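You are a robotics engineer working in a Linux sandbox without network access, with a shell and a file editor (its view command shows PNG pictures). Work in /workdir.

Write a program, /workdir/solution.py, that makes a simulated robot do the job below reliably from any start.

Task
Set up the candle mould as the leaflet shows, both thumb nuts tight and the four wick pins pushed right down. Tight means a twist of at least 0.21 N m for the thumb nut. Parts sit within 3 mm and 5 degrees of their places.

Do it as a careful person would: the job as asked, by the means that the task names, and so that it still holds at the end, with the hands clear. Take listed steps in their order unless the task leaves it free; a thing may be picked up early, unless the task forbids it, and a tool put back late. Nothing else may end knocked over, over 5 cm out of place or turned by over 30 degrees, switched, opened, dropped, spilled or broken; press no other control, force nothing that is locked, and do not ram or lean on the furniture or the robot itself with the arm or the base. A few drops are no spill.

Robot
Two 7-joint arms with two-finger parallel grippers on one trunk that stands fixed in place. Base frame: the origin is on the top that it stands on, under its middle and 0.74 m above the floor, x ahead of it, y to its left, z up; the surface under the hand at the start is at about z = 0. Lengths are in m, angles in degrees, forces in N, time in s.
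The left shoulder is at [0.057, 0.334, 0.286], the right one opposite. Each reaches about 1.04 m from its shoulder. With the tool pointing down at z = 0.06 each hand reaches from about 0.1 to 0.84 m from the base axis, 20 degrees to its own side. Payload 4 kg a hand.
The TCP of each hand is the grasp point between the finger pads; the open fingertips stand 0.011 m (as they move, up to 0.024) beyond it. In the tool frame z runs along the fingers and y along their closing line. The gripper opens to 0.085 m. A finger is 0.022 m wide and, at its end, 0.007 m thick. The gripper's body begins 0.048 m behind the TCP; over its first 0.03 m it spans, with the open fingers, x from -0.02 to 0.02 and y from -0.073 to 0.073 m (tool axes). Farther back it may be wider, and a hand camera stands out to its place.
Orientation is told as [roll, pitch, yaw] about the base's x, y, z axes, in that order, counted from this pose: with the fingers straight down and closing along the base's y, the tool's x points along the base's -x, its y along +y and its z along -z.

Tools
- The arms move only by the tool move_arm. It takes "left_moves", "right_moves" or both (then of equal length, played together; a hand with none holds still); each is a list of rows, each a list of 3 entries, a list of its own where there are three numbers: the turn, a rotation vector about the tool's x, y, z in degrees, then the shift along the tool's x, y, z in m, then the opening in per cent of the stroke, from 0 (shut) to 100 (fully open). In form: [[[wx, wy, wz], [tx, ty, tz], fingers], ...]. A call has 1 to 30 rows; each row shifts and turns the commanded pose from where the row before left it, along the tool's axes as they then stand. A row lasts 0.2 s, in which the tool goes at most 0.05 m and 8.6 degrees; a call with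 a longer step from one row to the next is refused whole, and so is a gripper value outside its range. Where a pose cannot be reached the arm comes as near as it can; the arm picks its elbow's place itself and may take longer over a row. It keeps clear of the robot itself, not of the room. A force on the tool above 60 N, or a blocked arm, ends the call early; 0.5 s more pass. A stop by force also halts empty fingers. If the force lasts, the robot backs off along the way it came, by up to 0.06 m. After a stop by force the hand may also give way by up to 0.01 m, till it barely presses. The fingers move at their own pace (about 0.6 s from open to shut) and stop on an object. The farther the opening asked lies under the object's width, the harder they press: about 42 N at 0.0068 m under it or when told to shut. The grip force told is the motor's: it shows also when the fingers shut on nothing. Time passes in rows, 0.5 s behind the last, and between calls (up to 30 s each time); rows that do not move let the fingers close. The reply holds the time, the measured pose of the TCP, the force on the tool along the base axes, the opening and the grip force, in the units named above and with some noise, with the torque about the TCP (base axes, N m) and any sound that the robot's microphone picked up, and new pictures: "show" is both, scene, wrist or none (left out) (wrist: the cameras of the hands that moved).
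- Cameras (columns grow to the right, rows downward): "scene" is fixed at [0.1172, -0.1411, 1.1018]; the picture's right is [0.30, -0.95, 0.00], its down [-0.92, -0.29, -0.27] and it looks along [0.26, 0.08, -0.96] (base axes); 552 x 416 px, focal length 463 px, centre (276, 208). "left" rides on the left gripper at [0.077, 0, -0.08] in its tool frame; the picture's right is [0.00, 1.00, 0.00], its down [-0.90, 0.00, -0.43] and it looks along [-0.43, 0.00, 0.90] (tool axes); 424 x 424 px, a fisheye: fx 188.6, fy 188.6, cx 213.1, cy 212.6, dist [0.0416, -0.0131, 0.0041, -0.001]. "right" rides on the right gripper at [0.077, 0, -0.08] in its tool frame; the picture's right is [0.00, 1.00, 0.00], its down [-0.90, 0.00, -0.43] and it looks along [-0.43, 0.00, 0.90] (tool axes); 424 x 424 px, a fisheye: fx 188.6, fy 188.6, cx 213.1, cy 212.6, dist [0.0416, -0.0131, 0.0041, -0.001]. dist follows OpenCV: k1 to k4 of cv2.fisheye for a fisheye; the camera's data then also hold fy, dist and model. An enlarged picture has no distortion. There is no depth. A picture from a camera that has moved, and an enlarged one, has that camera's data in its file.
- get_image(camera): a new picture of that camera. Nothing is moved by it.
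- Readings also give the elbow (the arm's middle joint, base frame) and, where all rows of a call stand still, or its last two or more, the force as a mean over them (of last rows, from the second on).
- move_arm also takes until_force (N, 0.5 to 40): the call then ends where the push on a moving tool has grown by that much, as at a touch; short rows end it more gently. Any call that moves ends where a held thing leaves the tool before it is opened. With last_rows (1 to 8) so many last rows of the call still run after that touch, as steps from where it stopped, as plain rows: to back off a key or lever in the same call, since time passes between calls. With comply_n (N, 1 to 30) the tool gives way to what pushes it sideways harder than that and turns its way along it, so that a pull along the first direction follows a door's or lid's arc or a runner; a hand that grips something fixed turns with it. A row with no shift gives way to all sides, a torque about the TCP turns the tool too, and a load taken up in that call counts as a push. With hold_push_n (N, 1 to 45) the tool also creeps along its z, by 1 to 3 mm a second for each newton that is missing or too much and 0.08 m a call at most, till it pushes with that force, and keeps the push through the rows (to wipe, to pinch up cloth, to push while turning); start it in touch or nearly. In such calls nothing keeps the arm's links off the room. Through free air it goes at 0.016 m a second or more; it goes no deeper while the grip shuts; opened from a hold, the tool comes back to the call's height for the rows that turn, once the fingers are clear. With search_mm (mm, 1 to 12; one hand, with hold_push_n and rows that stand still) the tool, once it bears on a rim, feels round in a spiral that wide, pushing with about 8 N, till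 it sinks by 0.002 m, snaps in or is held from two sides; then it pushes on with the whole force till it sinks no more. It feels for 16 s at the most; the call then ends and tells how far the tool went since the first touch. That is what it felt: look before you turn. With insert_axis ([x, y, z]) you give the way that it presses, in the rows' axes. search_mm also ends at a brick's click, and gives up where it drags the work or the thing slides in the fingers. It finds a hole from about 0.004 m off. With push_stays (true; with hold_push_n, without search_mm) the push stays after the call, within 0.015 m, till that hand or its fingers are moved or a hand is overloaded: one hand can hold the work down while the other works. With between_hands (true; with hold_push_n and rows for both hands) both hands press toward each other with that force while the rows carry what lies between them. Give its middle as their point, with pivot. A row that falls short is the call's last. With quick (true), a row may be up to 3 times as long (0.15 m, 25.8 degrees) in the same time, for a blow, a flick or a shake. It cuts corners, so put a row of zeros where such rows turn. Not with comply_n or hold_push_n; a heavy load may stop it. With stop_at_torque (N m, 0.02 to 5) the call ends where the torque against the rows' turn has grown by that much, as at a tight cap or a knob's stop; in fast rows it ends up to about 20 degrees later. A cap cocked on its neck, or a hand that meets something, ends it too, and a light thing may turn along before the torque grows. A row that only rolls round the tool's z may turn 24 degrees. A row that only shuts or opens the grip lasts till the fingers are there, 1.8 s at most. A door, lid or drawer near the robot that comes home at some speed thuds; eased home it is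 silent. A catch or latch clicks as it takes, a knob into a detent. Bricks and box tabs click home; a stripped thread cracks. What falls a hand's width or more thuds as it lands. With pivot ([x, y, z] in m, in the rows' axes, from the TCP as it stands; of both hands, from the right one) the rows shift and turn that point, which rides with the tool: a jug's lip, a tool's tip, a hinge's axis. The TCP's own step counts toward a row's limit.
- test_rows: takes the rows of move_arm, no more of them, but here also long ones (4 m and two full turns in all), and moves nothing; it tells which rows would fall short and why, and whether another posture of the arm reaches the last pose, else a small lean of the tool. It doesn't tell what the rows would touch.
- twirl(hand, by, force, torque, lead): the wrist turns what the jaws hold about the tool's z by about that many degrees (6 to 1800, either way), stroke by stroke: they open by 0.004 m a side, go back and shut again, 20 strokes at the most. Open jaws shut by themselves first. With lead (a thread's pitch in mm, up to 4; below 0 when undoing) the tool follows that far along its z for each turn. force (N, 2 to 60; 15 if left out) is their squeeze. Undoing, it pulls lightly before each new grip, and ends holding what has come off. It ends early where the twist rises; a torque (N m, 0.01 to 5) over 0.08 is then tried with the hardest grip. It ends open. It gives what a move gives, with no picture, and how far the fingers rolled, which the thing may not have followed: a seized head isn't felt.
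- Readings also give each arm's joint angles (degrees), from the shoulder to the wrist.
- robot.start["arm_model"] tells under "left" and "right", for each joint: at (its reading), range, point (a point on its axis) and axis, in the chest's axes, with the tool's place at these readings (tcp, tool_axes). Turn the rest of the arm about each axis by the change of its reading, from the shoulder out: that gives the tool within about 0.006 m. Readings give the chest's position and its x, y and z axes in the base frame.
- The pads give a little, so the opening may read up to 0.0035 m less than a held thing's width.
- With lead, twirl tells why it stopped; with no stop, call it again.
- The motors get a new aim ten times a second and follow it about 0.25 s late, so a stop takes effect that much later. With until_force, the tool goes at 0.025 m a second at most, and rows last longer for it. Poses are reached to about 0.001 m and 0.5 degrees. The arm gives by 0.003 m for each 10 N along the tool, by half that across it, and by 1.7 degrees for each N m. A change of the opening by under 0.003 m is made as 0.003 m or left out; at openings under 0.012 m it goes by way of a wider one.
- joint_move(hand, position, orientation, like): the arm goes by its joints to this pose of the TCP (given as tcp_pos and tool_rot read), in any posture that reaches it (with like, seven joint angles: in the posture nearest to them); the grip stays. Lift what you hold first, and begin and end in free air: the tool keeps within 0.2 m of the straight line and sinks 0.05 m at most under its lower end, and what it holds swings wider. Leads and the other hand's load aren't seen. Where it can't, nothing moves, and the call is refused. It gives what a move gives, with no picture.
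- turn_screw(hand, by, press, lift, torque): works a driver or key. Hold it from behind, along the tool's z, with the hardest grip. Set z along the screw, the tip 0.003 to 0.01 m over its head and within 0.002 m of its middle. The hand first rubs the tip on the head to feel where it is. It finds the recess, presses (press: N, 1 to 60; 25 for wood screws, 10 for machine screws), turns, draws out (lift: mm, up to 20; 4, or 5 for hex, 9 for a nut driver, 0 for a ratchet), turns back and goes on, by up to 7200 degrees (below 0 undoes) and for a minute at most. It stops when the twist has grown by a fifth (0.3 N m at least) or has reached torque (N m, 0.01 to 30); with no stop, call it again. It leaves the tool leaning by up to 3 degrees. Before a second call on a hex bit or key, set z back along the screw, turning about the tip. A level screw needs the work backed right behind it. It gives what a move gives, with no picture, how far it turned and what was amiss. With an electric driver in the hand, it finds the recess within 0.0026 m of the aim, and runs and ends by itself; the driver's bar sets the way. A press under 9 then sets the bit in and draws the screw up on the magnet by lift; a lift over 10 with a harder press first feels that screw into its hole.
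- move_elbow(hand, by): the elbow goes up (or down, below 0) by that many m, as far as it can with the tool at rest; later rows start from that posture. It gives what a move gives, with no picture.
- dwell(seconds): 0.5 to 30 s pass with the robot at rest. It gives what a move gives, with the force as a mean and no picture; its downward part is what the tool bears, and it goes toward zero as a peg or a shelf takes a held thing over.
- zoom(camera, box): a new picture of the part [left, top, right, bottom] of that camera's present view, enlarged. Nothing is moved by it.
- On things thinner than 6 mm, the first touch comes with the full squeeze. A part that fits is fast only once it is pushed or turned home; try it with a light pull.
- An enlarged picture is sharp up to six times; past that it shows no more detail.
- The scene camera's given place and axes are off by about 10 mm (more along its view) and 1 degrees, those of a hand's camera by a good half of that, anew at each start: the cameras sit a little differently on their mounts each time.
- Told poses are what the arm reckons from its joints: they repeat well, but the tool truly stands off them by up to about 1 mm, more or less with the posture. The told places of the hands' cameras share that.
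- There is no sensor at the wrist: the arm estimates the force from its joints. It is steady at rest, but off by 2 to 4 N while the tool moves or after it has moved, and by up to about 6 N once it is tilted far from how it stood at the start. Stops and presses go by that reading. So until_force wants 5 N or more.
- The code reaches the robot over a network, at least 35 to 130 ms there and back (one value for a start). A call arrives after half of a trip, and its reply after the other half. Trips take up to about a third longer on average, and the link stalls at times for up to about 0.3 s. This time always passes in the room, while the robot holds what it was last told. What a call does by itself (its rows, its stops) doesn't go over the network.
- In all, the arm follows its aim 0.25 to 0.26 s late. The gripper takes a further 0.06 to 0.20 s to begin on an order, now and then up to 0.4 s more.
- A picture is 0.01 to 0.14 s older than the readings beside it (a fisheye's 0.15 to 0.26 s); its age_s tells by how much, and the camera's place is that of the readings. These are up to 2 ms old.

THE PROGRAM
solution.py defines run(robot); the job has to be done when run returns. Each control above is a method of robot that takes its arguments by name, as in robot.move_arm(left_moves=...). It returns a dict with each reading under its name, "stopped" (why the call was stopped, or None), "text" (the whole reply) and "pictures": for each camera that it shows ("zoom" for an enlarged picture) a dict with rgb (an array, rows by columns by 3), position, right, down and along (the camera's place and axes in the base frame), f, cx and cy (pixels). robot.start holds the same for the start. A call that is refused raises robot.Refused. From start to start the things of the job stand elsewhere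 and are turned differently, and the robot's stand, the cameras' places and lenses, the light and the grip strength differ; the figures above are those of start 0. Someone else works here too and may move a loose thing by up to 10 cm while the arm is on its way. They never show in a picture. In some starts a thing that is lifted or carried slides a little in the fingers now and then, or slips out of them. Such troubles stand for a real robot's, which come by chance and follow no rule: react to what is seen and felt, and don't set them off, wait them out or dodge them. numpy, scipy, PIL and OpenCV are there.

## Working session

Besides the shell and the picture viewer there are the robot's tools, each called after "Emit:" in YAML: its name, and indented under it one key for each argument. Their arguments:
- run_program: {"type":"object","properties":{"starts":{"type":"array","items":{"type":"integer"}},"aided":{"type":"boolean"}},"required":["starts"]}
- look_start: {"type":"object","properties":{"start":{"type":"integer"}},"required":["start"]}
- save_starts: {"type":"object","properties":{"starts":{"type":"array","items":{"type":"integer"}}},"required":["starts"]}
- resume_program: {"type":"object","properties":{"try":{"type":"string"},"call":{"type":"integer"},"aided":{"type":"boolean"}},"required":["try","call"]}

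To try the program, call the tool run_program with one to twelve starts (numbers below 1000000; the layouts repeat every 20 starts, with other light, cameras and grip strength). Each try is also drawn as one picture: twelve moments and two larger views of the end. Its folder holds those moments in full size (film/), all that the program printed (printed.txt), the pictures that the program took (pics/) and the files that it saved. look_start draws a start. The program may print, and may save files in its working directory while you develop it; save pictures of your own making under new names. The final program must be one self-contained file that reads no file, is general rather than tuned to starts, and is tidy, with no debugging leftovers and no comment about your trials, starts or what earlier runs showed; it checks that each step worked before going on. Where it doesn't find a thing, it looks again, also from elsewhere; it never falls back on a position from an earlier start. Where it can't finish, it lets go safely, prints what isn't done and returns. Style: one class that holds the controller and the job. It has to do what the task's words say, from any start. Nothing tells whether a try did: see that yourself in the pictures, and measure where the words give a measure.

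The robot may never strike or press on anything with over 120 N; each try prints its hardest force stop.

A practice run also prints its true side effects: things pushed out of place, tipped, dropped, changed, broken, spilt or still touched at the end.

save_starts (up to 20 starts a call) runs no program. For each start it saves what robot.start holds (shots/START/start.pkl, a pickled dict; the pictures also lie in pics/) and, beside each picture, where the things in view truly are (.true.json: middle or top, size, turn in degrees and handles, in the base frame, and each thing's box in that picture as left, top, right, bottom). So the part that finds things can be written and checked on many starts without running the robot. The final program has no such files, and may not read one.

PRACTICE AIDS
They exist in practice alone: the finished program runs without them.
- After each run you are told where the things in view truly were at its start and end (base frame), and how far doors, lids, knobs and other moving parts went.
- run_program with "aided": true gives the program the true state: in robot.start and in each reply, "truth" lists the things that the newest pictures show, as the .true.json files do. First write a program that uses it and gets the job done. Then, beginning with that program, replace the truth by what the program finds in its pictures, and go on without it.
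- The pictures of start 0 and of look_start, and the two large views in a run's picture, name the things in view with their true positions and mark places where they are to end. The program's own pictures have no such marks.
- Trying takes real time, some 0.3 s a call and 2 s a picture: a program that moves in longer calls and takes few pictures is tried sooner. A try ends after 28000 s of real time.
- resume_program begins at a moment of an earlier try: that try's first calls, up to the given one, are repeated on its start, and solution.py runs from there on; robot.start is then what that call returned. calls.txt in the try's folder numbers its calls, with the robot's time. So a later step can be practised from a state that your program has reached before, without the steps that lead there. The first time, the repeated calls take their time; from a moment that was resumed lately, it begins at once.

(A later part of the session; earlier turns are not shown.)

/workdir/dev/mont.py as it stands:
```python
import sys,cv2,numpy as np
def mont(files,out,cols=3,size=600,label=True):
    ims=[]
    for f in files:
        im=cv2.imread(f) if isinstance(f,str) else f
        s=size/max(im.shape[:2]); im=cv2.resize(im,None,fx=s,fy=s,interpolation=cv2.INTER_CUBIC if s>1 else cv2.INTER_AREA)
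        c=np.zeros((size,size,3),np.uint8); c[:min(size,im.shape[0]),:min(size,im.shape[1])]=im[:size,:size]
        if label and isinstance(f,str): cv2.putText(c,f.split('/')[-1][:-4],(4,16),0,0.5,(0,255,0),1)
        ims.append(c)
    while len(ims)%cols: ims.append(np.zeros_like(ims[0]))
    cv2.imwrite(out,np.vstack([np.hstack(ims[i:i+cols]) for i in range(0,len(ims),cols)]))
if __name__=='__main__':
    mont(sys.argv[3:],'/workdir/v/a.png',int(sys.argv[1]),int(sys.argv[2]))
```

```bash
cd /workdir && cat src/a_vision.py
```

```text
"""Sets up the candle mould: plugs, tubes, plate, spacers, bar, thumb nuts, wick pins.

Parts are found in the hand cameras' pictures and measured by fitting their edges.
Every move is planned against a height map of the table. Poses are 4 x 4 matrices
in metres; the shapes of the parts and of the hand are given in millimetres.
"""
from contextlib import contextmanager, suppress
from functools import lru_cache
from itertools import product
from types import SimpleNamespace as Bag

import cv2
import numpy as np
from numpy.linalg import inv, norm
from scipy.spatial import cKDTree
from scipy.spatial.transform import Rotation

MM = 0.001
DEG = np.pi / 180
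UNITS = np.repeat([MM, DEG], 3)


# ---------------------------------------------------------------- geometry

def turn(vector):
    return Rotation.from_rotvec(vector).as_matrix()


def twist(rotation):
    return Rotation.from_matrix(rotation[:3, :3]).as_rotvec()


def frame(rotation=np.eye(3), place=(0, 0, 0)):
    pose = np.eye(4)
    pose[:3, :3], pose[:3, 3] = rotation, place
    return pose


def shift(x=0.0, y=0.0, z=0.0):
    return frame(place=(x, y, z))


def spin(yaw=0.0, tilt=0.0, roll=0.0):
    return frame(Rotation.from_euler('xyz', [roll, tilt, yaw], degrees=True).as_matrix())


def apply(pose, points):
    return np.asarray(points) @ pose[:3, :3].T + pose[:3, 3]


def unit(vectors):
    return vectors / (norm(vectors, axis=-1, keepdims=True) + 1e-12)


def lean(pose):
    """Angle between the pose's z axis and the vertical, in degrees."""
    return float(np.arccos(np.clip(pose[2, 2], -1, 1)) / DEG)


def heading(pose):
    """Turn of the pose's x axis about the vertical, in degrees."""
    return np.arctan2(pose[1, 0], pose[0, 0]) / DEG


def apart(one, other):
    """Level distance between two poses."""
    return norm(one[:2, 3] - other[:2, 3])


def at_height(pose, z):
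    return shift(z=z - pose[2, 3]) @ pose


DOWN = frame(np.diag([-1.0, 1.0, -1.0]))


# ------------------------------------------------------------------ shapes

def segment(start, end):
    """Points along a straight edge, each with the edge's direction."""
    start, end = np.array(start, float), np.array(end, float)
    count = max(2, int(norm(end - start) / 1.5))
    points = start + np.outer((np.arange(count) + 0.5) / count, end - start)
    return np.hstack([points, np.tile(unit(end - start), (count, 1))])


def circle(x, z, radius):
    angle = np.linspace(0, 2 * np.pi, int(20 + 4 * radius), endpoint=False)
    cos, sin = np.cos(angle), np.sin(angle)
    return np.column_stack([x + radius * cos, radius * sin, z + 0 * cos, -sin, cos, 0 * cos])


def shape(box=None, lathe=None, holes=(), lines=(), faint=()):
    """A box or a turned body (rows of height and radius) with turned holes along x.

    The body's edges at the faint heights show in a picture only where they are its outline.
    """
    form = Bag(lathe=None, faint=faint, holes=[(x, np.array(rows, float)) for x, rows in holes])
    edges = [segment(*line) for line in lines]
    edges += [circle(x, z, r) for x, rows in holes for z, r in rows]
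    if lathe:
        form.lathe = np.array(lathe, float)
        edges += [circle(0, z, r) for z, r in lathe if z not in faint]
        box = (2 * form.lathe[:, 1].max(),) * 2 + (lathe[-1][0],)
    elif box:
        ring = [(x * box[0] / 2, y * box[1] / 2) for x, y in ((-1, -1), (1, -1), (1, 1), (-1, 1))]
        for here, before in zip(ring, ring[-1:] + ring):
            edges += [segment(here + (z,), before + (z,)) for z in (0, box[2])]
            edges.append(segment(here + (0,), here + (box[2],)))
    form.size = np.array(box or (0, 0, 0), float)
    form.bounds = form.size * [[-0.5, -0.5, 0], [0.5, 0.5, 1]]
    form.edges, form.reach = edges, norm(np.vstack(edges)[:, :3], axis=1).max()
    return form


def corners(form, pose):
    box = np.stack(np.meshgrid(*form.bounds.T), -1).reshape(-1, 3)
    return apply(pose, box * MM)


def upside_down(kind):
    """The move that puts a part's top where its foot was."""
    return shift(z=SHAPES[kind].size[2] * MM) @ spin(0, 180)


def solid(form, points):
    """Tells which points, all within the shape's bounds, lie in its material."""
    x, y, z = np.moveaxis(points, -1, 0)
    full = (z > 0.05) & (z < form.size[2] - 0.05)
    if form.lathe is not None:
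        full &= np.hypot(x, y) < np.interp(z, *form.lathe.T) - 0.1
    for middle, rows in form.holes:
        full &= (np.hypot(x - middle, y) > np.interp(z, *rows.T) + 0.1) | (z < rows[0, 0])
    return full


def pierce(bounds, pose, points, eye):
    """Where the rays from the points to the eye enter and leave each box."""
    back = inv(pose)
    start = apply(back, points) / MM
    ray = apply(back, eye) / MM - start
    reach, ray = norm(ray, axis=1), unit(ray) + 1e-9
    steps = (bounds[..., None, :] - start) / ray
    near = np.maximum(steps.min(-3).max(-1), 0.4)
    far = np.minimum(steps.max(-3).min(-1), reach)
    return start, ray, near, far


def hides(form, pose, points, eye):
    start, ray, near, far = pierce(form.bounds, pose, points, eye)
    hit = far > near
    steps = near[hit, None] + np.outer((far - near)[hit], np.linspace(0, 1, 32) ** 1.5)
    hit[hit] = solid(form, start[hit, None] + ray[hit, None] * steps[..., None]).any(1)
    return hit


def silhouette(form, eye):
    """The side lines and faint edges of a turned body as seen from the eye (in the shape's frame)."""
    if form.lathe is None:
        return []
    lines, runs = [], np.diff(form.lathe, axis=0, prepend=0)
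    for (z0, r0), (z1, r1), before, after in zip(form.lathe, form.lathe[1:], runs, runs[1:]):
        ratio = (r0 + (r1 - r0) * (eye[2] - z0) / (z1 - z0)) / (norm(eye[:2]) + 1e-9)
        if z1 - z0 > 2 and abs(ratio) < 0.95:
            for angle in np.arctan2(eye[1], eye[0]) + np.arccos(ratio) * np.array([-1, 1]):
                cos, sin = np.cos(angle), np.sin(angle)
                lines.append(segment((r0 * cos, r0 * sin, z0), (r1 * cos, r1 * sin, z1)))
        if z0 in form.faint:
            ring = circle(0, z0, r0)
            facing = [(ring[:, :2] @ eye[:2] / r0 - r0) * up - (eye[2] - z0) * out for up, out in (before, after)]
            lines.append(ring[np.prod(facing, axis=0) < 0])
    return lines


CELLS = (-90, -30, 30, 90)
RODS = (-137.5, 137.5)
LONG = ('plate', 'bar')
REVERSIBLE = ('tube', 'spacer')
PIN_HEAD = 0.1455
SHAPES = {
    'base': shape((320, 85, 20), holes=[(x, [(12, 20.5), (18, 20.5), (20, 22.4)]) for x in CELLS]),
    'rod': shape(lathe=[(0, 4), (145.3, 4), (146.5, 2.9)]),
    'plug': shape(lathe=[(0, 18.8), (1.2, 20), (14, 20), (14.01, 16.5), (21.8, 16.7), (26, 14.3)],
                  faint=(0, 1.2, 21.8), holes=[(0, [(0, 2.1), (13, 1.8), (26, 12.2)])]),
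    'tube': shape(lathe=[(0, 20), (90, 20)], holes=[(0, [(0, 17), (89.2, 17)])]),
    'plate': shape((305, 54, 13), holes=[(x, [(7.7, 15.8), (13, 20.9)]) for x in CELLS]
                   + [(x, [(11, 4.4), (13, 6.35)]) for x in RODS]),
    'spacer': shape(lathe=[(0, 10), (20, 10)], holes=[(0, [(19, 4.5), (20, 5.5)])]),
    'bar': shape((305, 20, 10), holes=[(x, [(6.5, 1.9), (10, 5.25)]) for x in CELLS]
                 + [(x, [(8, 4.5), (10, 6.5)]) for x in RODS]),
    'nut': shape(lathe=[(0, 8), (4, 8), (4.01, 15), (16, 15)], holes=[(0, [(4, 4.2), (16, 4.2)])]),
    'pin': shape(lathe=[(0, 1.5), (136, 1.5), (136.01, 6.8), (154.5, 6.8)]),
}


# ---------------------------------------------------------------- the hand

def fingertip(width):
    """How far the fingertips stand beyond the TCP at this opening (mm)."""
    return np.sqrt(57.5 ** 2 - (width / 2 - 5.6) ** 2) - 33


def finger_pads(width):
    """The edges of the finger pads that the hand's own camera sees."""
    end = fingertip(width) + 0.4
    root = end - 37.4
    lines = []
    for side in (-1, 1):
        face, seam, back = (side * (width / 2 + depth) for depth in (0.05, 1.6, 6.68))
        lines += [((11, y, root + 1), (11, y, end - 6)) for y in (face, seam, back)]
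        lines += [((-11, face, root + 1), (-11, face, end - 6)), ((11, seam, root), (11, back, root)),
                  ((10, face, root), (-10, face, root)), ((5, face, end), (-5, face, end))]
    return shape(lines=lines)


def finger_boxes(width):
    """Boxes round the fingers, their links and the front of the gripper's body."""
    end, half = fingertip(width), width / 2
    rows = [(11, half, half + 7, end - 38, end), (11.5, half + 7, half + 13, end - 38, end - 6)]
    levels = np.linspace(end - 38, -66, 5)
    outer = np.linspace(half + 32, 62 + width / 7, 5)
    inner = np.linspace(half, 0, 5)
    rows += [(19.5, inner[k + 1], outer[k + 1], levels[k + 1], levels[k]) for k in range(4)]
    rows += [(19.5, 0, outer[-1], -95, -66), (20, 0, 38, -80, -48)]
    return np.array([[[-x, min(side * a, side * b), z0], [x, max(side * a, side * b), z1]]
                     for x, a, b, z0, z1 in rows for side in (-1, 1)])


@lru_cache(maxsize=32)
def hand_points(width):
    """Points on the hand's outside, in metres in the tool frame."""
    others = [[[-55, -19, -120], [-30, 19, -79]], [[30, -20, -125], [99, 20, -79]],
              [[-45, -46, -165], [80, 46, -138]]]
    points = []
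    for low, high in list(finger_boxes(width)) + others:
        axes = [np.linspace(a, b, int((b - a) / 5) + 2) for a, b in zip(low, high)]
        grid = np.stack(np.meshgrid(*axes), -1).reshape(-1, 3)
        points.append(grid[((grid == low) | (grid == high)).any(1)])
    for z in np.arange(-80, -360, -8):
        radius = np.interp(-z, [80, 100, 165, 170, 280, 300], [30, 38, 38, 46, 46, 52])
        points += [circle(0, z, r)[::4, :3] for r in (radius, radius - 6)]
    return np.vstack(points) * MM


# ------------------------------------------------------------------ vision

def camera_pose(picture):
    left, _, right = np.linalg.svd(np.column_stack([picture['right'], picture['down'], picture['along']]))
    return frame(left @ right, picture['position'])


def make_view(picture, pose):
    """A picture, taken from this pose, with its colour gradients and their noise."""
    smooth = cv2.GaussianBlur(picture['rgb'].astype(np.float32), (0, 0), 1.0)
    gx, gy = (cv2.Sobel(smooth, cv2.CV_32F, *order, scale=16) for order in ((1, 0), (0, 1)))
    noise = max(32.0, float(np.median(np.sqrt((gx ** 2 + gy ** 2).sum(2)))))
    return Bag(pose=pose, f=picture['f'], centre=np.array([picture['cx'], picture['cy']]) - 0.5, dist=None,
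               rgb=np.uint8(smooth), gx=np.int16(gx), gy=np.int16(gy), noise=noise)


def project(view, points):
    ray = (points - view.pose[:3, 3]) @ view.pose[:3, :3]
    if view.dist is None:
        return view.centre + view.f * ray[..., :2] / np.maximum(ray[..., 2:], 1e-4)
    angle = np.arctan2(norm(ray[..., :2], axis=-1), ray[..., 2])
    radius = view.f * angle * np.polyval([*view.dist[::-1], 1], angle ** 2)
    return view.centre + unit(ray[..., :2]) * radius[..., None]


def sample(image, pixels):
    flat = pixels.reshape(-1, 2).astype(np.float32)
    table = np.pad(flat, ((0, 512 - len(flat) % 512), (0, 0))).reshape(-1, 512, 2)
    values = cv2.remap(image, table, None, cv2.INTER_LINEAR).reshape((-1,) + image.shape[2:])
    return values[:len(flat)].reshape(pixels.shape[:-1] + image.shape[2:])


def in_sight(view, points, screens=()):
    """Tells which points lie in the picture and are hidden by neither hand nor screens."""
    eye, pixels = view.pose[:3, 3], project(view, points)
    seen = ((pixels > 3) & (pixels < np.array(view.rgb.shape[1::-1]) - 4)).all(1)
    if view.boxes is not None:
        _, _, near, far = pierce(view.boxes, view.tool, points[seen], eye)
        seen[seen] = (far < near).all(0)
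    for form, pose in screens:
        seen[seen] = ~hides(form, pose, points[seen], eye)
    return seen


def sight(view, parts, pivot, screens=()):
    """The edge points that the parts should show in the view; a fit moves them about pivot."""
    eye, rows = view.pose[:3, 3], []
    for form, pose in parts:
        for edge in form.edges + silhouette(form, apply(inv(pose), eye) / MM):
            rows.append(np.column_stack([apply(pose, edge[:, :3] * MM), edge[:, 3:] @ pose[:3, :3].T,
                                         np.full(len(edge), len(rows))]))
    rows = np.vstack(rows)
    cells = np.column_stack([project(view, rows[:, :3]) // 4, rows[:, 6]])
    rows = rows[np.unique(cells, axis=0, return_index=True)[1]]
    rows = rows[abs((unit(eye - rows[:, :3]) * rows[:, 3:6]).sum(1)) < 0.98]
    rows = rows[in_sight(view, rows[:, :3], [*parts, *screens])]
    back = inv(pivot)
    found = Bag(view=view, pivot=pivot, points=apply(back, rows[:, :3]), along=rows[:, 3:6] @ back[:3, :3].T)
    if len(rows) > 8:
        pixels, normal, _ = edge_pixels(found, np.eye(4))
        near = cKDTree(pixels).query(pixels, 8)[1]
        gap = abs(((pixels[near] - pixels[:, None]) * normal[:, None]).sum(2))
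        parallel = abs((normal[near] * normal[:, None]).sum(2)) > 0.9
        close = norm(pixels[near] - pixels[:, None], axis=2) < 8
        clear = ~(close & parallel & (gap < 3) & (rows[near, 6] != rows[:, None, 6])).any(1)
        found.points, found.along = found.points[clear], found.along[clear]
    return found


def edge_pixels(seen, change):
    """Pixels, edge normals and the pixels' derivatives by a further shift and turn."""
    pose = seen.pivot @ change
    points = apply(pose, seen.points)
    pixels = project(seen.view, points)
    by_shift = np.stack([(project(seen.view, points + 1e-5 * axis) - pixels) / 1e-5
                         for axis in pose[:3, :3].T], -1)
    along = unit(np.einsum('nij,nj->ni', by_shift, seen.along))
    slope = np.concatenate([by_shift, np.cross(seen.points[:, None], by_shift)], -1)
    return pixels, along[:, ::-1] * [-1, 1], slope


def find_edges(view, pixels, normal, reach):
    """Offset along each normal to the likeliest edge within reach, and its weight."""
    half = int(np.ceil(reach)) + 1
    steps = np.arange(-half, half + 1.0)
    along = normal[:, ::-1] * [1, -1]
    probes = (pixels[:, None, None] + steps[:, None, None] * normal[:, None, None]
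              + np.array([[-1.5], [0], [1.5]]) * along[:, None, None])
    gx, gy = sample(view.gx, probes).mean(2), sample(view.gy, probes).mean(2)
    across, lengthwise = (norm(gx * way[:, None, :1] + gy * way[:, None, 1:], axis=2)
                          for way in (normal, along))
    before, here, after = across[:, :-2], across[:, 1:-1], across[:, 2:]
    peak = (here >= before) & (here > after) & (here > 1.6 * view.noise) & (here > 2 * lengthwise[:, 1:-1])
    best = (peak * np.sqrt(here) * np.exp(-2 * (steps[1:-1] / half) ** 2)).argmax(1)
    before, here, after, peak = (a[np.arange(len(best)), best] for a in (before, here, after, peak))
    fine = np.clip(0.5 * (before - after) / (before - 2 * here + after - 1e-9), -0.5, 0.5)
    return steps[1:-1][best] + fine, peak * here ** 2 / (here ** 2 + (3 * view.noise) ** 2)


def edge_field(view, blur):
    """The directions of the picture's sharp edges as double-angle vectors of length 0 to 1."""
    gx, gy = (g - cv2.GaussianBlur(g, (0, 0), 5) for g in (np.float32(view.gx), np.float32(view.gy)))
    xx, yy, xy = (np.einsum('ijk,ijk->ij', a, b) for a, b in ((gx, gx), (gy, gy), (gx, gy)))
    energy = cv2.dilate(xx + yy, np.ones((5, 5))) + (2 * view.noise) ** 2
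    return cv2.GaussianBlur(np.dstack([(xx - yy) / energy, 2 * xy / energy]), (0, 0), blur)


def search(sights, spans, steps):
    """Tries a grid of shifts and turns; returns the one whose edges agree best."""
    axes = [np.arange(-round(span / step), round(span / step) + 1) * step for span, step in zip(spans, steps)]
    grid = np.stack(np.meshgrid(*axes), -1).reshape(-1, 6).astype(np.float32)
    score = -1e-3 * norm(grid / steps, axis=1)
    for seen in sights:
        if len(seen.points):
            pixels, normal, slope = (np.float32(a[::len(a) // 160 + 1]) for a in edge_pixels(seen, np.eye(4)))
            blur = max(0.5, 0.5 * np.median(abs(slope[..., :3]).max((1, 2))) * steps[0])
            probes = pixels + (grid @ slope.reshape(-1, 6).T).reshape(len(grid), -1, 2)
            doubled = np.column_stack([normal[:, 0] ** 2 - normal[:, 1] ** 2, 2 * normal.prod(1)])
            score += sample(edge_field(seen.view, blur), probes).reshape(len(grid), -1) @ doubled.ravel()
    best = grid[score.argmax()]
    return frame(turn(best[3:]), best[:3])


def fit(sights, sigmas, offset=np.eye(4), reaches=(1.5, 1.0, 0.6, 0.6)):
    """Robust fit of the edges. The pivot already lies by offset from where it was expected."""
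    sights = [seen for seen in sights if len(seen.points)]
    change, prior = np.eye(4), np.asarray(sigmas, float) ** -2
    if not sights:
        return Bag(change=change, match=0.0, count=0)
    for reach in reaches:
        rows = []
        for seen in sights:
            pixels, normal, slope = edge_pixels(seen, change)
            span = max(2.0, reach * MM * np.median(norm(slope[..., :3], axis=2)))
            rows.append(np.column_stack([np.einsum('ni,nij->nj', normal, slope),
                                         *find_edges(seen.view, pixels, normal, span),
                                         np.full(len(pixels), span / 4)]))
        rows = np.vstack(rows)
        slope, (gap, weight, scale) = rows[:, :6], rows[:, 6:].T
        moved = np.concatenate([(offset @ change)[:3, 3], twist(offset @ change)])
        step = np.zeros(6)
        for widen in (3, 2, 1, 1, 1, 1):
            trust = weight / (1 + ((gap - slope @ step) / (scale * widen)) ** 2) / 4
            step = np.linalg.solve(slope.T @ (slope * trust[:, None]) + np.diag(prior),
                                   slope.T @ (trust * gap) - prior * moved)
        change = change @ frame(turn(step[3:]), step[:3])
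    good = (weight > 0) & (abs(gap - slope @ step) < 2 * scale)
    return Bag(change=change, match=good.mean(), count=int(good.sum()))


def measure(views, parts, pivot, sigmas, spans=None, screens=()):
    """Where the rigid group of parts, given in the pivot's frame, really is.

    sigmas and spans hold three shifts in mm and three turns in degrees along the pivot's axes.
    """
    def sights(pose):
        return [sight(view, [(form, pose @ place) for form, place in parts], pose, screens) for view in views]

    offset = np.eye(4)
    if spans is not None:
        size = max(max(norm(place[:3, 3]) / MM, form.reach) for form, place in parts)
        steps = max(1.0, max(spans[:3]) / 14) * np.array([1, 1, 2] + [1 / max(size, 20) / DEG] * 3)
        while (2 * np.rint(spans / steps) + 1).prod() > 30000:
            steps *= 1.1
        offset = search(sights(pivot), np.array(spans) * UNITS, steps * UNITS)
    result = fit(sights(pivot @ offset), np.array(sigmas) * UNITS, offset)
    result.pose = pivot @ offset @ result.change
    return result


def pin_swing(views, head):
    """By how many degrees a held pin has swung about its head (given in the tool frame),
    told from how far the two flanks of its shaft reach in most of the views."""
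    swings = np.linspace(-14, 14, 141)
    tips = np.array([apply(head @ spin(0, swing), (0, 0, -PIN_HEAD)) for swing in swings])
    outward = np.argsort(norm(np.subtract(*(project(views[0], apply(views[0].tool, points))
                                            for points in (tips, head[:3, 3]))), axis=1))
    across = np.add.outer(np.arange(-3, 3.1, 0.3), (-2.5, -0.9, 0.9, 2.5)) * MM
    probes = tips[outward, None, None] + across[..., None] * head[:3, 1]
    shades = np.array([sample(np.float32(view.rgb), project(view, apply(view.tool, probes))) for view in views])
    flanks = np.median(norm(shades[..., ::2, :] - shades[..., 1::2, :], axis=-1).min(-1), axis=0)
    score = np.cumsum(np.log(cv2.dilate(flanks, np.ones((1, 3))) / 10 + 1e-3).clip(-1, 0.5), axis=0)
    return swings[outward[score.max(1).argmax()]]
```

```bash
cd /workdir && cat src/b1_map.py src/b2_survey.py; sed -n 1,3p src/d_job.py
```

```text
# ------------------------------------------------------------- the workplace

MAP_CORNER, MAP_STEP, MAP_SIZE = np.array([-0.45, -1.0]), 0.002, (750, 1050)


def map_cells(points):
    """Row and column of the height map under each point."""
    cells = np.rint((points[..., :2] - MAP_CORNER) / MAP_STEP).astype(int)
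    return np.clip(cells, 0, np.array(MAP_SIZE) - 1)


def raise_map(heights, points, top):
    """Raises the map to top within the points' outline."""
    cells = map_cells(points)
    low, high = cells.min(0), cells.max(0) + 1
    mask = np.zeros(high - low, np.uint8)
    cv2.fillConvexPoly(mask, cv2.convexHull((cells - low)[:, ::-1].astype(np.int32)), 1)
    patch = heights[low[0]:high[0], low[1]:high[1]]
    np.maximum(patch, mask * np.float32(top), out=patch)


def body_points(form, pose):
    """Points along a shape's edges."""
    return apply(pose, np.vstack(form.edges)[::2, :3] * MM)


def widen(heights, margin):
    """The map with every obstacle grown by margin (mm), or shrunk if that is below 0."""
    size = 2 * round(abs(margin) * MM / MAP_STEP) + 1
    disc = np.uint8(np.hypot(*np.indices((size, size)) - size // 2) <= size // 2 + 0.3)
    return (cv2.dilate if margin > 0 else cv2.erode)(heights, disc)


def is_clear(heights, points):
    return bool((points[:, 2] > heights[tuple(map_cells(points).T)] - MM / 2).all())


# -------------------------------------------------------------- the survey

# What marks a part from above: a colour, the height at which it shows, the size of the patch that
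# has it (length and width, or inner and outer radius) and the height of its foot, all in mm; then
# the patch's full contrast with its border.
LOOKS = {
    'base': Bag(colour='dark', height=20, face=(320, 85), foot=0, full=0.3),
    'plate': Bag(colour='blue', height=20, face=(305, 54), foot=7, full=0.14),
    'bar': Bag(colour='yellow', height=20, face=(305, 20), foot=9, full=0.14),
    'pin': Bag(colour='dark', height=154, face=(0, 6), foot=6, full=0.45),
    'tube': Bag(colour='dark', height=90, face=(0, 15), foot=0, full=0.9),
    'plug': Bag(colour='red', height=18, face=(0, 19), foot=0, full=0.18),
    'nut': Bag(colour='yellow', height=15, face=(0, 14), foot=0, full=0.14),
    'spacer': Bag(colour='light', height=20, face=(5, 10), foot=0, full=0.4),
}
LEAST_TINTS = {'plug': 0.12, 'spacer': 0.13, 'nut': 0.1, 'pin': 0.56}
MAP_POINTS = np.dstack([*(np.indices(MAP_SIZE) * MAP_STEP + MAP_CORNER[:, None, None]), np.zeros(MAP_SIZE)])
BALL = unit(np.delete(np.indices((3, 3, 3)).reshape(3, -1).T - 1.0, 13, axis=0))


def fill_outline(mask, pixels):
    cv2.fillConvexPoly(mask, cv2.convexHull(np.rint(pixels).astype(np.int32)), 1)


def map_pixels(view):
    """Where each cell of the map lies in the picture."""
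    return cv2.resize(np.float32(project(view, MAP_POINTS[2::5, 2::5])), MAP_SIZE[::-1])


def around(pose, radius):
    """The cells of the map within radius (m) of the pose."""
    return np.hypot(MAP_POINTS[..., 0] - pose[0, 3], MAP_POINTS[..., 1] - pose[1, 3]) < radius


def tints(rgb):
    """How much of each colour the pixels have; they are given as shares of the table's colour."""
    red, green, blue = np.moveaxis(rgb, -1, 0)
    total = red + green + blue + 0.1
    light = np.log(total / 3)
    return dict(red=(red - 2 * green + blue) / total, yellow=(green - blue) / total,
                blue=(blue - red) / total, light=light, dark=-light)


def make_chart(whole, tiles, limbs):
    """All that the camera sees from one place past its hand and the limbs, laid out on the map."""
    hidden = np.zeros(whole.rgb.shape[:2], np.uint8)
    for box in whole.boxes:
        fill_outline(hidden, project(whole, corners(Bag(bounds=box), whole.tool)))
    for centre in limbs:
        if apply(inv(whole.pose), centre)[2] > 0.06:
            fill_outline(hidden, project(whole, centre + BALL * 0.05))
    pixels = map_pixels(whole)
    seen = (sample(cv2.dilate(hidden, np.ones((7, 7))), pixels) == 0) \
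        & (norm(pixels - whole.centre, axis=2) < 0.98 * whole.centre.min())
    rgb = sample(np.float32(whole.rgb), pixels)
    rgb /= np.median(rgb[seen & around(whole.pose, 0.4)], axis=0)
    for tile in sorted(tiles, key=lambda tile: tile.f):
        pixels = map_pixels(tile)
        inside = seen & ((pixels > 1) & (pixels < len(tile.rgb) - 2)).all(2)
        if inside.any():
            patch = sample(np.float32(tile.rgb), pixels[inside])
            rgb[inside] = patch * np.median(rgb[inside] / (patch + 1), axis=0)
    return Bag(eye=whole.pose[:3, 3], whole=whole, tiles=tiles, seen=seen.astype(np.uint8), colours=tints(rgb))


def raised(chart, image, height):
    """A chart's image as it falls on the level plane at this height (m)."""
    scale = 1 - height / chart.eye[2]
    row, column = (chart.eye[:2] - MAP_CORNER) / MAP_STEP * (1 - scale)
    return cv2.warpAffine(image, np.array([[scale, 0, column], [0, scale, row]]), MAP_SIZE[::-1])


def on_chart(chart, points):
    """Column and row at which the chart shows each point."""
    drop = chart.eye[2] / np.maximum(chart.eye[2] - points[..., 2:], 0.05)
    return ((chart.eye + (points - chart.eye) * drop)[..., 1::-1] - MAP_CORNER[::-1]) / MAP_STEP


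def past_outlines(chart, outlines):
    """Where the chart shows something other than the outlined bodies."""
    known = np.zeros(MAP_SIZE, np.uint8)
    for points in outlines:
        fill_outline(known, on_chart(chart, points))
    return (cv2.dilate(known, np.ones((7, 7))) == 0) & (cv2.erode(chart.seen, np.ones((7, 7))) > 0)


def coloured(chart):
    return np.max([cv2.blur(chart.colours[colour], (3, 3)) for colour in ('red', 'yellow', 'blue')], axis=0) > 0.07


def round_candidates(charts, kind):
    """The places that best show the part's patch of colour, in two charts if possible."""
    look = LOOKS[kind]
    (inner, outer), height = look.face, look.height * MM
    x, y = (np.indices((23, 23)) - 11) * MAP_STEP / MM
    radius, sector = np.hypot(x, y), np.arctan2(y, x) // (np.pi / 2) % 4
    masks = [(radius >= inner) & (radius <= outer)] + [radius < inner - 1] * (inner > 0)
    masks += [(radius >= outer + 2) & (radius <= outer + 6) & (sector == k) for k in range(4)]
    scores = []
    for chart in charts:
        image = raised(chart, chart.colours[look.colour].clip(-1, 1), height)
        face, *rest = (cv2.filter2D(image, -1, np.float32(mask / mask.sum())) for mask in masks)
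        contrast = face - (np.max(rest, axis=0) + np.mean(rest, axis=0)) / 2
        seen = cv2.erode(raised(chart, chart.seen, height), np.ones((outer + 7,) * 2))
        scores.append(cv2.dilate(contrast.clip(0) * seen, np.ones((3, 3))))
    second, best = np.sort(scores, axis=0)[-2:]
    score, found = cv2.blur(0.3 * best + 0.7 * second, (3, 3)), []
    while len(found) < 12 and score.max() > look.full / 3:
        cell = np.unravel_index(score.argmax(), MAP_SIZE)
        found.append(Bag(kind=kind, pose=shift(*MAP_POINTS[cell][:2], height), contrast=score[cell]))
        cv2.circle(score, (int(cell[1]), int(cell[0])), outer + 3, 0, -1)
    return found


def long_candidates(charts, kind):
    """The places and turns that best show the part's strip of colour."""
    look, height, step, side = LOOKS[kind], LOOKS[kind].height * MM, 4 * MM, 480
    seen = [raised(chart, chart.seen, height) for chart in charts]
    images = [raised(chart, chart.colours[look.colour], height) for chart in charts]
    count = np.sum(seen, axis=0)
    image = (np.multiply(images, seen).sum(0) / np.maximum(count, 1)).clip(0, 3 * look.full) * (count > 1)
    image = cv2.blur(np.float32(np.dstack([image, count < 2])), (3, 3))
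    length, width = (int(size * MM / step) // 2 for size in look.face)
    found = []
    for yaw in range(0, 180, 2):
        grid = shift(x=0.3) @ spin(yaw) @ shift(-side * step / 2, -side * step / 2)
        to_map = np.column_stack([grid[:2, :2] * step, grid[:2, 3] - MAP_CORNER]) / MAP_STEP
        turned, unseen = cv2.split(cv2.warpAffine(image, to_map[::-1], (side, side), borderValue=(0, 1),
                                                  flags=cv2.INTER_LINEAR | cv2.WARP_INVERSE_MAP))
        flank, end = cv2.blur(turned + unseen, (2 * length + 1, 3)), cv2.blur(turned + unseen, (7, 2 * width + 1))
        border = [np.roll(flank, way * (width + 2), 0) for way in (-1, 1)]
        border += [np.roll(end, way * (length + 4), 1) for way in (-1, 1)]
        score = (cv2.blur(turned, (2 * length + 1, 2 * width + 1))
                 - (np.max(border, axis=0) + np.mean(border, axis=0)) / 2)
        score[cv2.blur(unseen, (2 * length + 1, 2 * width + 1), borderType=cv2.BORDER_REPLICATE) > 0.1] = 0
        y, x = np.unravel_index(score.argmax(), score.shape)
        found.append(Bag(kind=kind, pose=grid @ shift(x * step, y * step), contrast=score[y, x]))
    found.sort(key=lambda thing: -thing.contrast)
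    return [thing for k, thing in enumerate(found) if thing.contrast > look.full / 3
            and all(apart(thing.pose, other.pose) > 0.08 for other in found[:k])][:3]


def group(kind):
    """The shapes that make up a thing, in its own frame."""
    rods = [(SHAPES['rod'], shift(x * MM, 0, 0.02)) for x in RODS] * (kind == 'base')
    return [(SHAPES[kind], np.eye(4))] + rods


def hub(thing):
    """A level frame at the middle of where the thing is gripped."""
    middle = PIN_HEAD if thing.kind == 'pin' else SHAPES[thing.kind].size[2] / 2 * MM
    return shift(*apply(thing.pose, (0, 0, middle)))


def bodies(things):
    return [(form, thing.pose @ place) for thing in things for form, place in group(thing.kind)]


def underside(kind, pose):
    """Height of the part's lowest point."""
    form = SHAPES[kind]
    if form.lathe is None:
        return corners(form, pose)[:, 2].min()
    return pose[2, 3] + (form.lathe @ (pose[2, 2], -np.sin(lean(pose) * DEG))).min() * MM


def confirm(charts, thing, parts, screens):
    """Fits a candidate's edges in the nearest charts; sets its pose and the evidence for it."""
    look, long = LOOKS[thing.kind], SHAPES[thing.kind].lathe is None
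    thing.pose = at_height(thing.pose, look.foot * MM)
    spots = apply(at_height(thing.pose, look.height * MM), np.outer((0, -0.1, 0.1) if long else (0,), (1, 0, 0)))
    sigmas = {'plate': (8, 8, 6, 8, 2, 5), 'bar': (8, 8, 6, 0.3, 1, 5),
              'base': (8, 8, 0.3, 0.002, 0.002, 5)}.get(thing.kind, (5, 5, 0.3, 0.1, 0.1, 0.01))
    fits = []
    for chart in sorted(charts, key=lambda chart: norm(chart.eye - spots[0])):
        tiles = [tile for tile in chart.tiles if in_sight(tile, spots).any()]
        shown = raised(chart, chart.seen, look.height * MM)[tuple(map_cells(spots).T)].any()
        if tiles and shown and len(fits) < 3:
            tiles.sort(key=lambda tile: abs(project(tile, spots) - len(tile.rgb) / 2).max())
            found = thing
            for spans in ((28, 14, 0, 0, 0, 10), (5, 4, 0, 0, 0, 1.5)) if long else ((6, 6, 0, 0, 0, 0),):
                found = measure(tiles[:3 if long else 1], parts, found.pose, sigmas, spans, screens)
            fits.append(found)
    fits = sorted([found for found in fits if found.count >= 8], key=lambda found: -found.match)[:2]
    fits = [found for found in fits if apart(found.pose, fits[0].pose) < 0.007]
    if fits:
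        pose = frame(fits[0].pose[:3, :3], np.mean([found.pose[:3, 3] for found in fits], axis=0))
        thing.pose = shift(z=max(0, -underside(thing.kind, pose))) @ pose
    thing.match = np.mean([found.match for found in fits]) if fits else 0.0 if long or thing.kind == 'pin' else 0.5
    thing.evidence = min(1, thing.contrast / look.full) + thing.match
    return thing


def overlaps(thing, other):
    """Tells whether the thing's middle lies within the other one's outline."""
    place = apply(inv(other.pose), thing.pose[:3, 3])[:2] / MM
    return bool((abs(place) < SHAPES[other.kind].size[:2] / 2 + (16 if thing.kind == other.kind == 'pin' else 4)).all())


def in_rack(pin, pins):
    """Tells whether another pin stands beside this one at the rack's pitch."""
    return any(abs(apart(pin.pose, other.pose) - 0.039) < 0.006 for other in pins)


def find_things(charts, kind, count, known=()):
    """Up to count things of this kind that stand or lie as they are laid out, apart from the known ones."""
    finder = long_candidates if SHAPES[kind].lathe is None else round_candidates
    candidates = [confirm(charts, thing, group(kind), bodies(known)) for thing in finder(charts, kind)
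                  if not any(overlaps(thing, other) for other in known)]
    found = []
    for thing in candidates:
        thing.askew = False
        if kind == 'pin' and not in_rack(thing, [other for other in [*candidates, *known] if other.kind == kind]):
            thing.evidence -= 0.5
    for thing in sorted(candidates, key=lambda thing: -thing.evidence):
        if thing.evidence > (1.7 if kind == 'nut' else 1.2) and not any(overlaps(thing, other) for other in found):
            found.append(thing)
    return found[:count]


def tipped(kind, slopes, step):
    """Poses of a turned part that touches the table, tipped by the slopes, at turns of step degrees."""
    poses = [spin(yaw, slope) for slope in slopes
             for yaw in range(0, 180 if kind in REVERSIBLE and slope == 90 else 360, step)]
    return [shift(z=-underside(kind, pose)) @ pose for pose in poses]


def lying_poses(kind, step):
    return tipped(kind, {'plug': (90, 112), 'pin': (87.8,)}.get(kind, (90,)), step)


def is_racked(thing):
    return thing.kind == 'pin' and not thing.askew and lean(thing.pose) < 20


def leeway(thing):
    """By how much a turned part's height (mm), its two tilts and its turn may differ from what is known."""
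    tilt = 8 if thing.askew else 2 if is_racked(thing) else 0.1
    return 5 if thing.askew else 0.3, tilt, tilt, 0.01 + 8 * np.sin(lean(thing.pose) * DEG)


def has_colour(view, thing):
    """Tells whether the view shows the part's colour where the part should be."""
    look, centre = LOOKS[thing.kind], hub(thing)[:3, 3]
    rgb = sample(view.rgb, project(view, centre + BALL * 0.6 * look.face[1] * MM)) / (np.median(view.rgb, (0, 1)) + 1)
    return np.median(tints(rgb)[look.colour]) > LEAST_TINTS.get(thing.kind, -np.inf)


def identify(view, kind, place, floor, screens):
    """The part that the view shows near this place, or None; something may bear it up to the floor's height."""
    def refine(pose, askew, *searches):
        thing = Bag(kind=kind, pose=pose, askew=askew)
        found, sigmas = Bag(pose=hub(thing)), (9, 9, *leeway(thing))
        part = inv(found.pose) @ pose
        for spans in searches:
            found = measure([view], [(SHAPES[kind], part)], found.pose, sigmas, spans and (*spans, sigmas[5]), screens)
        thing.pose, thing.count = found.pose @ part, found.count
        # A rack hides a pin's foot.
        thing.match = (found.match + 0.15 * is_racked(thing)) * has_colour(view, thing)
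        return thing

    def start(rest, height):
        return shift(*(place[:2] - hub(Bag(kind=kind, pose=rest))[:2, 3]), height) @ rest

    rests = [shift(z=LOOKS[kind].foot * MM)] + [upside_down(kind)] * (kind in ('plug', 'nut'))
    rests += lying_poses(kind, 15) * (kind != 'pin')
    fits = [refine(start(rest, 0), False, (28, 28, 0, 0, 0), None) for rest in rests if floor < 0.01]
    if kind != 'pin' and not any(found.match > 0.75 and found.count > 40 for found in fits):
        rests += tipped(kind, (25, 55, 150), 45) * (kind in ('plug', 'nut'))
        rough = [refine(start(rest, floor), True, (28, 28, 0, 0, 0)) for rest in rests]
        rough.sort(key=lambda found: -found.count * found.match)
        fits += [refine(found.pose, True, (3, 3, 10, 12, 12), None, None) for found in rough[:6]]
    fits = [found for found in fits if found.match > 0.6 and found.count > 25 and underside(kind, found.pose) > -0.004]
    return max(fits, key=lambda found: found.count * (1.6 - 0.6 / found.match) * (1 - 0.15 * found.askew), default=None)


def triangulate(views, thing, screens):
    """Refits a roughly known part in the first view, then in all; tells whether they bear it out."""
    form, centre = SHAPES[thing.kind], hub(thing)[:3, 3]
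    for count, spans in ((1, (24, 24, 0, 0, 0, 8)), (3, (2, 2, 36, 0, 24, 0)), (3, (3, 3, 8, 0, 8, 2)), (3, None)):
        ray = unit(centre - views[0].pose[:3, 3])
        side = unit(np.cross(ray, thing.pose[:3, 2]))
        pivot = frame(np.column_stack([np.cross(side, ray), side, ray]), centre)
        part = inv(pivot) @ thing.pose
        sigmas = (9, 9, 9, 8, 8, 8) if count > 1 else (9, 9, 0.3, 0.1, 0.1, 8)
        pivot = measure(views[:count], [(form, part)], pivot, sigmas, spans, screens).pose
        thing.pose, centre = pivot @ part, pivot[:3, 3]
    fits = [measure([view], [(form, part)], pivot, (2, 2, 2, 1, 1, 1), (2, 2, 0, 0, 0, 0), screens) for view in views]
    agree = sum(found.match > 0.45 and found.count > 25 and has_colour(view, thing) for view, found in zip(views, fits))
    if thing.kind == 'pin' and -0.02 < thing.pose[2, 3] < 0.002 and 0 < centre[2] < 0.016:
        # The height of its thin tip is hard to see, but it can only lie on the table.
        rest = max(lying_poses('pin', 2), key=lambda pose: pose[:3, 2] @ thing.pose[:3, 2])
        part = shift(*-apply(rest, (0, 0, PIN_HEAD)) * (1, 1, 0)) @ rest
        pivot = measure(views, [(form, part)], shift(*centre[:2]), (9, 9, 0.3, 0.1, 0.1, 8), (8, 8, 0, 0, 0, 4), screens).pose
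        thing.pose, thing.askew = pivot @ part, False
    return agree > 1 and underside(thing.kind, thing.pose) > -0.006


def blob_places(charts, kind, blobs):
    """For each blob of a part's size, the place in it that most looks like a fallen part of this kind."""
    seen = np.array([raised(chart, chart.seen, 0.012) for chart in charts])
    colour = sum(raised(chart, chart.colours[LOOKS[kind].colour], 0.012) * mask for chart, mask in zip(charts, seen))
    colour = cv2.blur(np.float32(colour / np.maximum(seen.sum(0), 1)), (7, 7))
    count, labels, sizes, _ = cv2.connectedComponentsWithStats(np.uint8(blobs))
    masks = (labels == k for k in range(1, count) if 40 < sizes[k, cv2.CC_STAT_AREA] < 3000)
    return [shift(*(MAP_POINTS[mask].mean(0) if kind == 'tube' else MAP_POINTS[mask][colour[mask].argmax()]))
            for mask in masks]


def thin_lines(charts, outlines):
    """The ends of thin grey lines that the charts agree on, and how well they do."""
    masks = []
    for chart in charts:
        grey = past_outlines(chart, outlines) & (cv2.dilate(np.uint8(coloured(chart)), np.ones((5, 5))) == 0)
        light = np.float32(chart.colours['light'])
        masks.append(np.uint8(grey & (abs(light - cv2.medianBlur(light, 5)) > 0.035)))
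    fields = [cv2.GaussianBlur(np.float32(mask), (0, 0), 1) for mask in masks]
    heights = np.array(list(product(np.arange(0.002, 0.18, 0.005), repeat=2)))[..., None]
    for chart, mask in zip(charts, masks):
        strokes = cv2.HoughLinesP(mask, 1, DEG, 20, None, 24, 3)
        for stroke in () if strokes is None else strokes.reshape(-1, 2, 2):
            ends = MAP_POINTS[stroke[:, 1], stroke[:, 0]]
            ends = ends + (chart.eye - ends) * heights / chart.eye[2]
            points = np.linspace(ends[:, 0], ends[:, 1], 24)
            shown = [sample(field, on_chart(other, points)).mean(0) for other, field in zip(charts, fields)]
            support = (np.sum(shown, axis=0) - np.max(shown, axis=0)) * (norm(ends[:, 0] - ends[:, 1], axis=1) < 0.15)
            if support.max() > 0.15:
                yield *ends[support.argmax()], support.max()


def fallen_pins(charts, outlines):
    """Poses of the heads of what may be pins: thin lines with a dark end, the likeliest first."""
    darks, found = [np.float32(chart.colours['dark'].clip(0, 1)) for chart in charts], []
    for one, other, support in thin_lines(charts, outlines):
        for foot, way in ((one, unit(other - one)), (other, unit(one - other))):
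            path = foot + np.outer(np.arange(norm(other - one) - 0.015, 0.165, 0.002), way)
            shown = [sample(dark, on_chart(chart, path)) for chart, dark in zip(charts, darks)]
            darkness = np.mean(np.minimum(np.array(shown)[:, :-5], np.array(shown)[:, 5:]), axis=0)
            pose = shift(*path[darkness.argmax() + 2]) @ spin(np.arctan2(way[1], way[0]) / DEG, np.arccos(way[2]) / DEG)
            if darkness.max() > 0.25 and pose[2, 3] > -0.01:
                found.append((support * darkness.max(), pose))
    poses = [pose for _, pose in sorted(found, key=lambda pair: -pair[0])]
    return [pose for k, pose in enumerate(poses) if all(apart(pose, other) > 0.012 for other in poses[:k])]


LEAFLET = shape(lines=[((0, -211, 0), (0, 211, 0)), ((145, -211, 268), (145, 211, 268))]
                + [((0, y, 0), (145, y, 268)) for y in (-211, 211)])
WALL = shape(lines=[((0, -900, 0), (0, 700, 0))])


def find_furniture(charts, pins):
    """The lower edges of the leaflet, which stands beside the pin rack, and of the wall behind it."""
    places = np.array([pin.pose[:2, 3] for pin in pins])
    across = np.linalg.svd(places - places.mean(0))[2][1]
    across *= np.sign(across[0])
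    leaflet = shift(*places.mean(0)) @ spin(np.arctan2(across[1], across[0]) / DEG) @ shift(0.09, 0.3)
    views = [chart.whole for chart in charts]
    fits = [Bag(pose=leaflet @ shift(y=side)) for side in (-0.1, 0, 0.1)]
    for spans in ((70, 70, 0, 0, 0, 10), (20, 20, 0, 0, 0, 2)):
        fits = [measure(views, [(LEAFLET, np.eye(4))], found.pose, (30, 30, 0.1, 0.01, 0.01, 3), spans) for found in fits]
    leaflet = max(fits, key=lambda found: found.match).pose
    wall = leaflet @ shift(x=0.21)
    for spans in ((60, 0, 0, 0, 0, 8), (14, 0, 0, 0, 0, 1)):
        wall = measure(views, [(WALL, np.eye(4))], wall, (30, 0.1, 0.1, 0.01, 0.01, 3), spans).pose
    return leaflet, wall


def clutter_heights(charts, outlines):
    """Heights of everything that all charts show as not being bare table, but for the outlined bodies;
    and where some chart does show bare table."""
    masks = []
    for chart in charts:
        open_view, light = past_outlines(chart, outlines), cv2.blur(chart.colours['light'], (3, 3))
        busy = coloured(chart) | (cv2.morphologyEx(light, cv2.MORPH_GRADIENT, np.ones((3, 3))) > 0.14)
        busy = cv2.morphologyEx(np.uint8(busy & open_view), cv2.MORPH_CLOSE, np.ones((13, 13)))
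        busy = cv2.dilate(busy, np.ones((4, 4)))
        masks.append(np.uint8(busy + 64 * (open_view & (busy == 0))))
    heights, standing, bare = np.zeros(MAP_SIZE, np.float32), None, None
    for height in np.arange(0.004, 0.29, 0.008):
        votes = np.array([raised(chart, mask, height) for chart, mask in zip(charts, masks)])
        if standing is None:
            ground = np.uint8((votes.max(0) == 1) & (votes.sum(0) > 1))
            standing, bare = cv2.morphologyEx(ground, cv2.MORPH_OPEN, np.ones((7, 7))) > 0, votes.max(0) > 1
        standing &= cv2.dilate(np.uint8(votes.max(0) == 1), np.ones((5, 5))) > 0
        heights[standing] = height + 0.004
    return heights, bare

    def locate(self, arm, thing, span):
        """Measures a loose thing within span (mm) of where it was; tells whether it is there."""
```

```bash
cd /workdir && for s in 203 214; do echo == $s; awk '/line_up.*nut/{p=1} p{print} /engage.*nut/{p=0}' runs/024_start$s/log.txt | grep "line_up\|engage\|until=7\|until=11" | cut -c1-190; grep "inspect 0s nut" runs/024_start$s/log.txt | cut -c1-80; done; grep "fit locate_base" runs/024_start204/log.txt | awk '{print $4,$(NF-1),$NF}' | tr '\n' ';'; python dev/mont.py 2>/dev/null; cp runs/024_start204/f0365.jpg /tmp/x.jpg; python -c "
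import cv2;im=cv2.imread('/tmp/x.jpg');print(im.shape);cv2.imwrite('v/a.png',im)"
```

```text
== 203
  line_up 0s nut [-0.3 -0.3 14.9]
      #530 t787 move_ l until=7 [ 401.8 -216.1  194.7] [  0.5   1.6 121.7] F[-1.8  2.6  5.9] T[ 1 20 12] w28.8 g37 
      #531 t788 move_ l until=11 [ 401.5 -215.9  194.3] [ -0.1   1.5 122.2] F[-2.3  3.8  8.8] T[ 1 10 10] w28.8 g37 
  line_up 0s nut [-0.3 -0.2 15.4]
      #538 t795 move_ l until=7 [ 401.  -215.5  194. ] [  0.2   1.5 122.1] F[-1.8  1.8  4.6] T[-18  22  -8] w28.8 g37 
      #539 t796 move_ l until=11 [ 401.1 -215.5  193.9] [  0.4   1.4 122. ] F[-4.3  3.5  9.1] T[-9 40 -8] w28.8 g37 
  line_up 0s nut [ 0.   0.3 16.2]
      #545 t802 move_ l until=7 [ 400.2 -215.9  194.2] [  0.    1.8 121.8] F[0.9 3.5 5.1] T[-8  9  8] w28.8 g37 
      #546 t803 move_ l until=11 [ 400.6 -215.8  193.9] [  0.2   1.5 122.4] F[-1.5  5.7  9.5] T[11 -2  5] w28.8 g36 
  line_up 0s nut [-0.3 -0.1 15.8]
      #552 t809 move_ l until=7 [ 402.9 -217.4  195.5] [ -0.2   1.7 121.9] F[0.8 0.7 0.8] T[-5 25  8] w28.8 g37 stopped in row 5 (left hand): TOUCH
      #553 t810 move_ l until=11 [ 402.9 -217.5  195.6] [ -0.2   1.8 121.9] F[0.  1.5 5.7] T[ 6 29  7] w28.8 g37 
  line_up 0s nut [-0.3 -0.  15.4]
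      #560 t817 move_ l until=7 [ 400.8 -215.   190.2] [  0.3   2.1 122. ] F[-0.6 -0.3  0.6] T[-3  4 10] w28.8 g37 stopped in row 5 (left hand): TOUCH
  engage 2s nut nudge [ 1.7 -0.7  0. ][ 0. -0.  0.] at [-0.3 -1.2  6.1]
  line_up 0s nut [-0.5  0.1 15.6]
      #622 t1114 move_ l until=7 [390.1  59.6 193.5] [ -0.2   2.1 142.6] F[-0.6  1.4  1.3] T[-12   2  -2] w29.2 g36 stopped in row 5 (left hand): TOUCH
      #623 t1115 move_ l until=11 [390.6  59.8 191. ] [  0.    1.6 142.6] F[-0.9  1.3  0.4] T[-7 12 -3] w29.2 g37 
  engage 0s nut nudge [0. 0. 0.][-0.  0.  0.] at [-0.1  0.4  7.2]
  inspect 0s nut [0.4 0.2 3.7][ 0.2 -0.2 -0. ]
  inspect 0s nut [0.3 0.  5.1][ 0.1 -0.2  0. ]
  inspect 0s nut [-0.5 -0.4  2.8][-0.   0.1  0. ]
  inspect 0s nut [-0.5 -0.3 -0.3][-0.   0.1  0. ]
  inspect 0s nut [-0.1 -0.7 -1.1][-0.2 -0.1  0. ]
  inspect 0s nut [-0.3 -0.3 -0.9][-0.2 -0.  -0. ]
  inspect 0s nut [-0.2 -1.4  4.9][-0.2  0.1  0. ]
  inspect 0s nut [-0.5 -1.2  5.2][-0.2  0.1 -0. ]
  inspect 0s nut [-0.3 -1.1  3. ][-0.1  0.2  0. ]
  inspect 0s nut [-0.5 -1.  -0.3][-0.   0.2  0. ]
  inspect 0s nut [ 0.2 -1.1 -1. ][-0.2 -0.1 -0. ]
  inspect 0s nut [ 0.2 -1.3 -1.1][-0.2 -0.   0. ]
== 214
  line_up 0s nut [-0.4 -0.1 15.1]
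      #484 t760 move_ r until=7 [ 378.9 -186.4  193.5] [   0.1    0.8 -154. ] F[-2.   0.  -0.8] T[ -9 -23  17] w29.2 g45 stopped in row 4 (right hand): TOUCH
      #485 t761 move_ r until=11 [ 379.  -186.3  193.5] [   0.1    0.6 -154. ] F[-5.4 -2.1  6.7] T[-10  -9  13] w29.2 g45 
  line_up 0s nut [-0.1  0.5 15.2]
      #493 t769 move_ r until=7 [ 378.9 -186.1  194. ] [  -0.2    1.  -154. ] F[-2.7  0.1 -0.9] T[ -2 -24  11] w29.2 g45 stopped in row 4 (right hand): TOUCH
      #494 t770 move_ r until=11 [ 379.2 -186.1  194. ] [  -0.2    0.7 -154. ] F[-8.1 -2.6  7.3] T[-11 -10  15] w29.2 g45 
  line_up 0s nut [-0.3  0.1 15.5]
      #500 t776 move_ r until=7 [ 379.  -187.1  194.1] [   0.     1.3 -154. ] F[-1.5  0.8 -1.4] T[-11  -7   7] w29.2 g45 stopped in row 5 (right hand): TOUCH
      #501 t777 move_ r until=11 [ 379.1 -186.9  194. ] [  -0.2    1.  -153.9] F[-5.3  0.9  5.7] T[-10   2   7] w29.2 g45 
  line_up 0s nut [ 0.5 -0.7 15. ]
      #510 t786 move_ r until=7 [ 377.9 -185.   194.6] [   0.     1.2 -153.9] F[-1.6  1.  -1.5] T[ -7 -27   1] w29.2 g45 stopped in row 4 (right hand): TOUCH
      #511 t788 move_ r until=11 [ 378.4 -185.7  193.8] [   0.2    1.  -154. ] F[-4.3 -2.7  7.9] T[-34 -15   8] w29.2 g45 
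  line_up 0s nut [-0.  -0.2 15.3]
      #517 t793 move_ r until=7 [ 377.7 -186.9  190. ] [   0.     1.2 -153.9] F[-1.1  0.6 -0.6] T[ -5 -23   1] w28.8 g44 stopped in row 5 (right hand): TOUCH
  engage 2s nut nudge [ 2.3  0.2 -0. ][ 0. -0. -0.] at [ 0.1 -0.   6.2]
  line_up 0s nut [-0.2  0.1 15.8]
      #563 t1068 move_ l until=7 [396.9  88.4 190.7] [  0.4   1.8 145.9] F[-1.6  1.   1. ] T[-20 -20  13] w28.8 g45 
  engage 0s nut nudge [-0.  0.  0.][-0.  0. -0.] at [0.3 0.1 6.8]
  inspect 0s nut [-0.6  1.2  5.5][ 0.1  0.1 -0. ]
  inspect 0s nut [-0.6  1.4  5.5][0.1 0.1 0. ]
  inspect 0s nut [-1.   1.1  2.1][-0.2  0.1  0. ]
  inspect 0s nut [-0.8  1.  -0.8][-0.1  0.1 -0. ]
  inspect 0s nut [-0.3  1.1 -2. ][-0.2 -0.2  0. ]
  inspect 0s nut [-0.7  1.2 -1.5][-0.2 -0.2 -0. ]
  inspect 0s nut [-0.5 -1.6  4.9][-0.2  0.1  0. ]
  inspect 0s nut [-0.5 -1.5  4.9][-0.2  0.1  0. ]
  inspect 0s nut [-1.1 -1.1  1.4][-0.   0.1  0. ]
  inspect 0s nut [-0.1 -1.  -1.4][-0.  -0.1  0. ]
  inspect 0s nut [ 0.1 -1.2 -1.3][-0.  -0.2  0. ]
#77 m0.72 n609;#80 m0.71 n291;#107 m0.71 n609;#110 m0.79 n327;#144 m0.72 n669;#147 m0.81 n332;#176 m0.78 n745;#179 m0.70 n309;#251 m0.69 n797;#254 m0.70 n412;#287 m0.40 n447;#290 m0.47 n245;#317 m0.72 n713;#320 m0.79 n442;#347 m0.53 n659;#350 m0.46 n253;#365 m0.36 n367;#386 m0.61 n304;#434 m0.76 n654;#503 m0.68 n614;#535 m0.79 n892;#570 m0.49 n455;#632 m0.60 n543;#679 m0.67 n788;#719 m0.60 n874;#761 m0.73 n874;#802 m0.71 n865;(424, 848, 3)
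```

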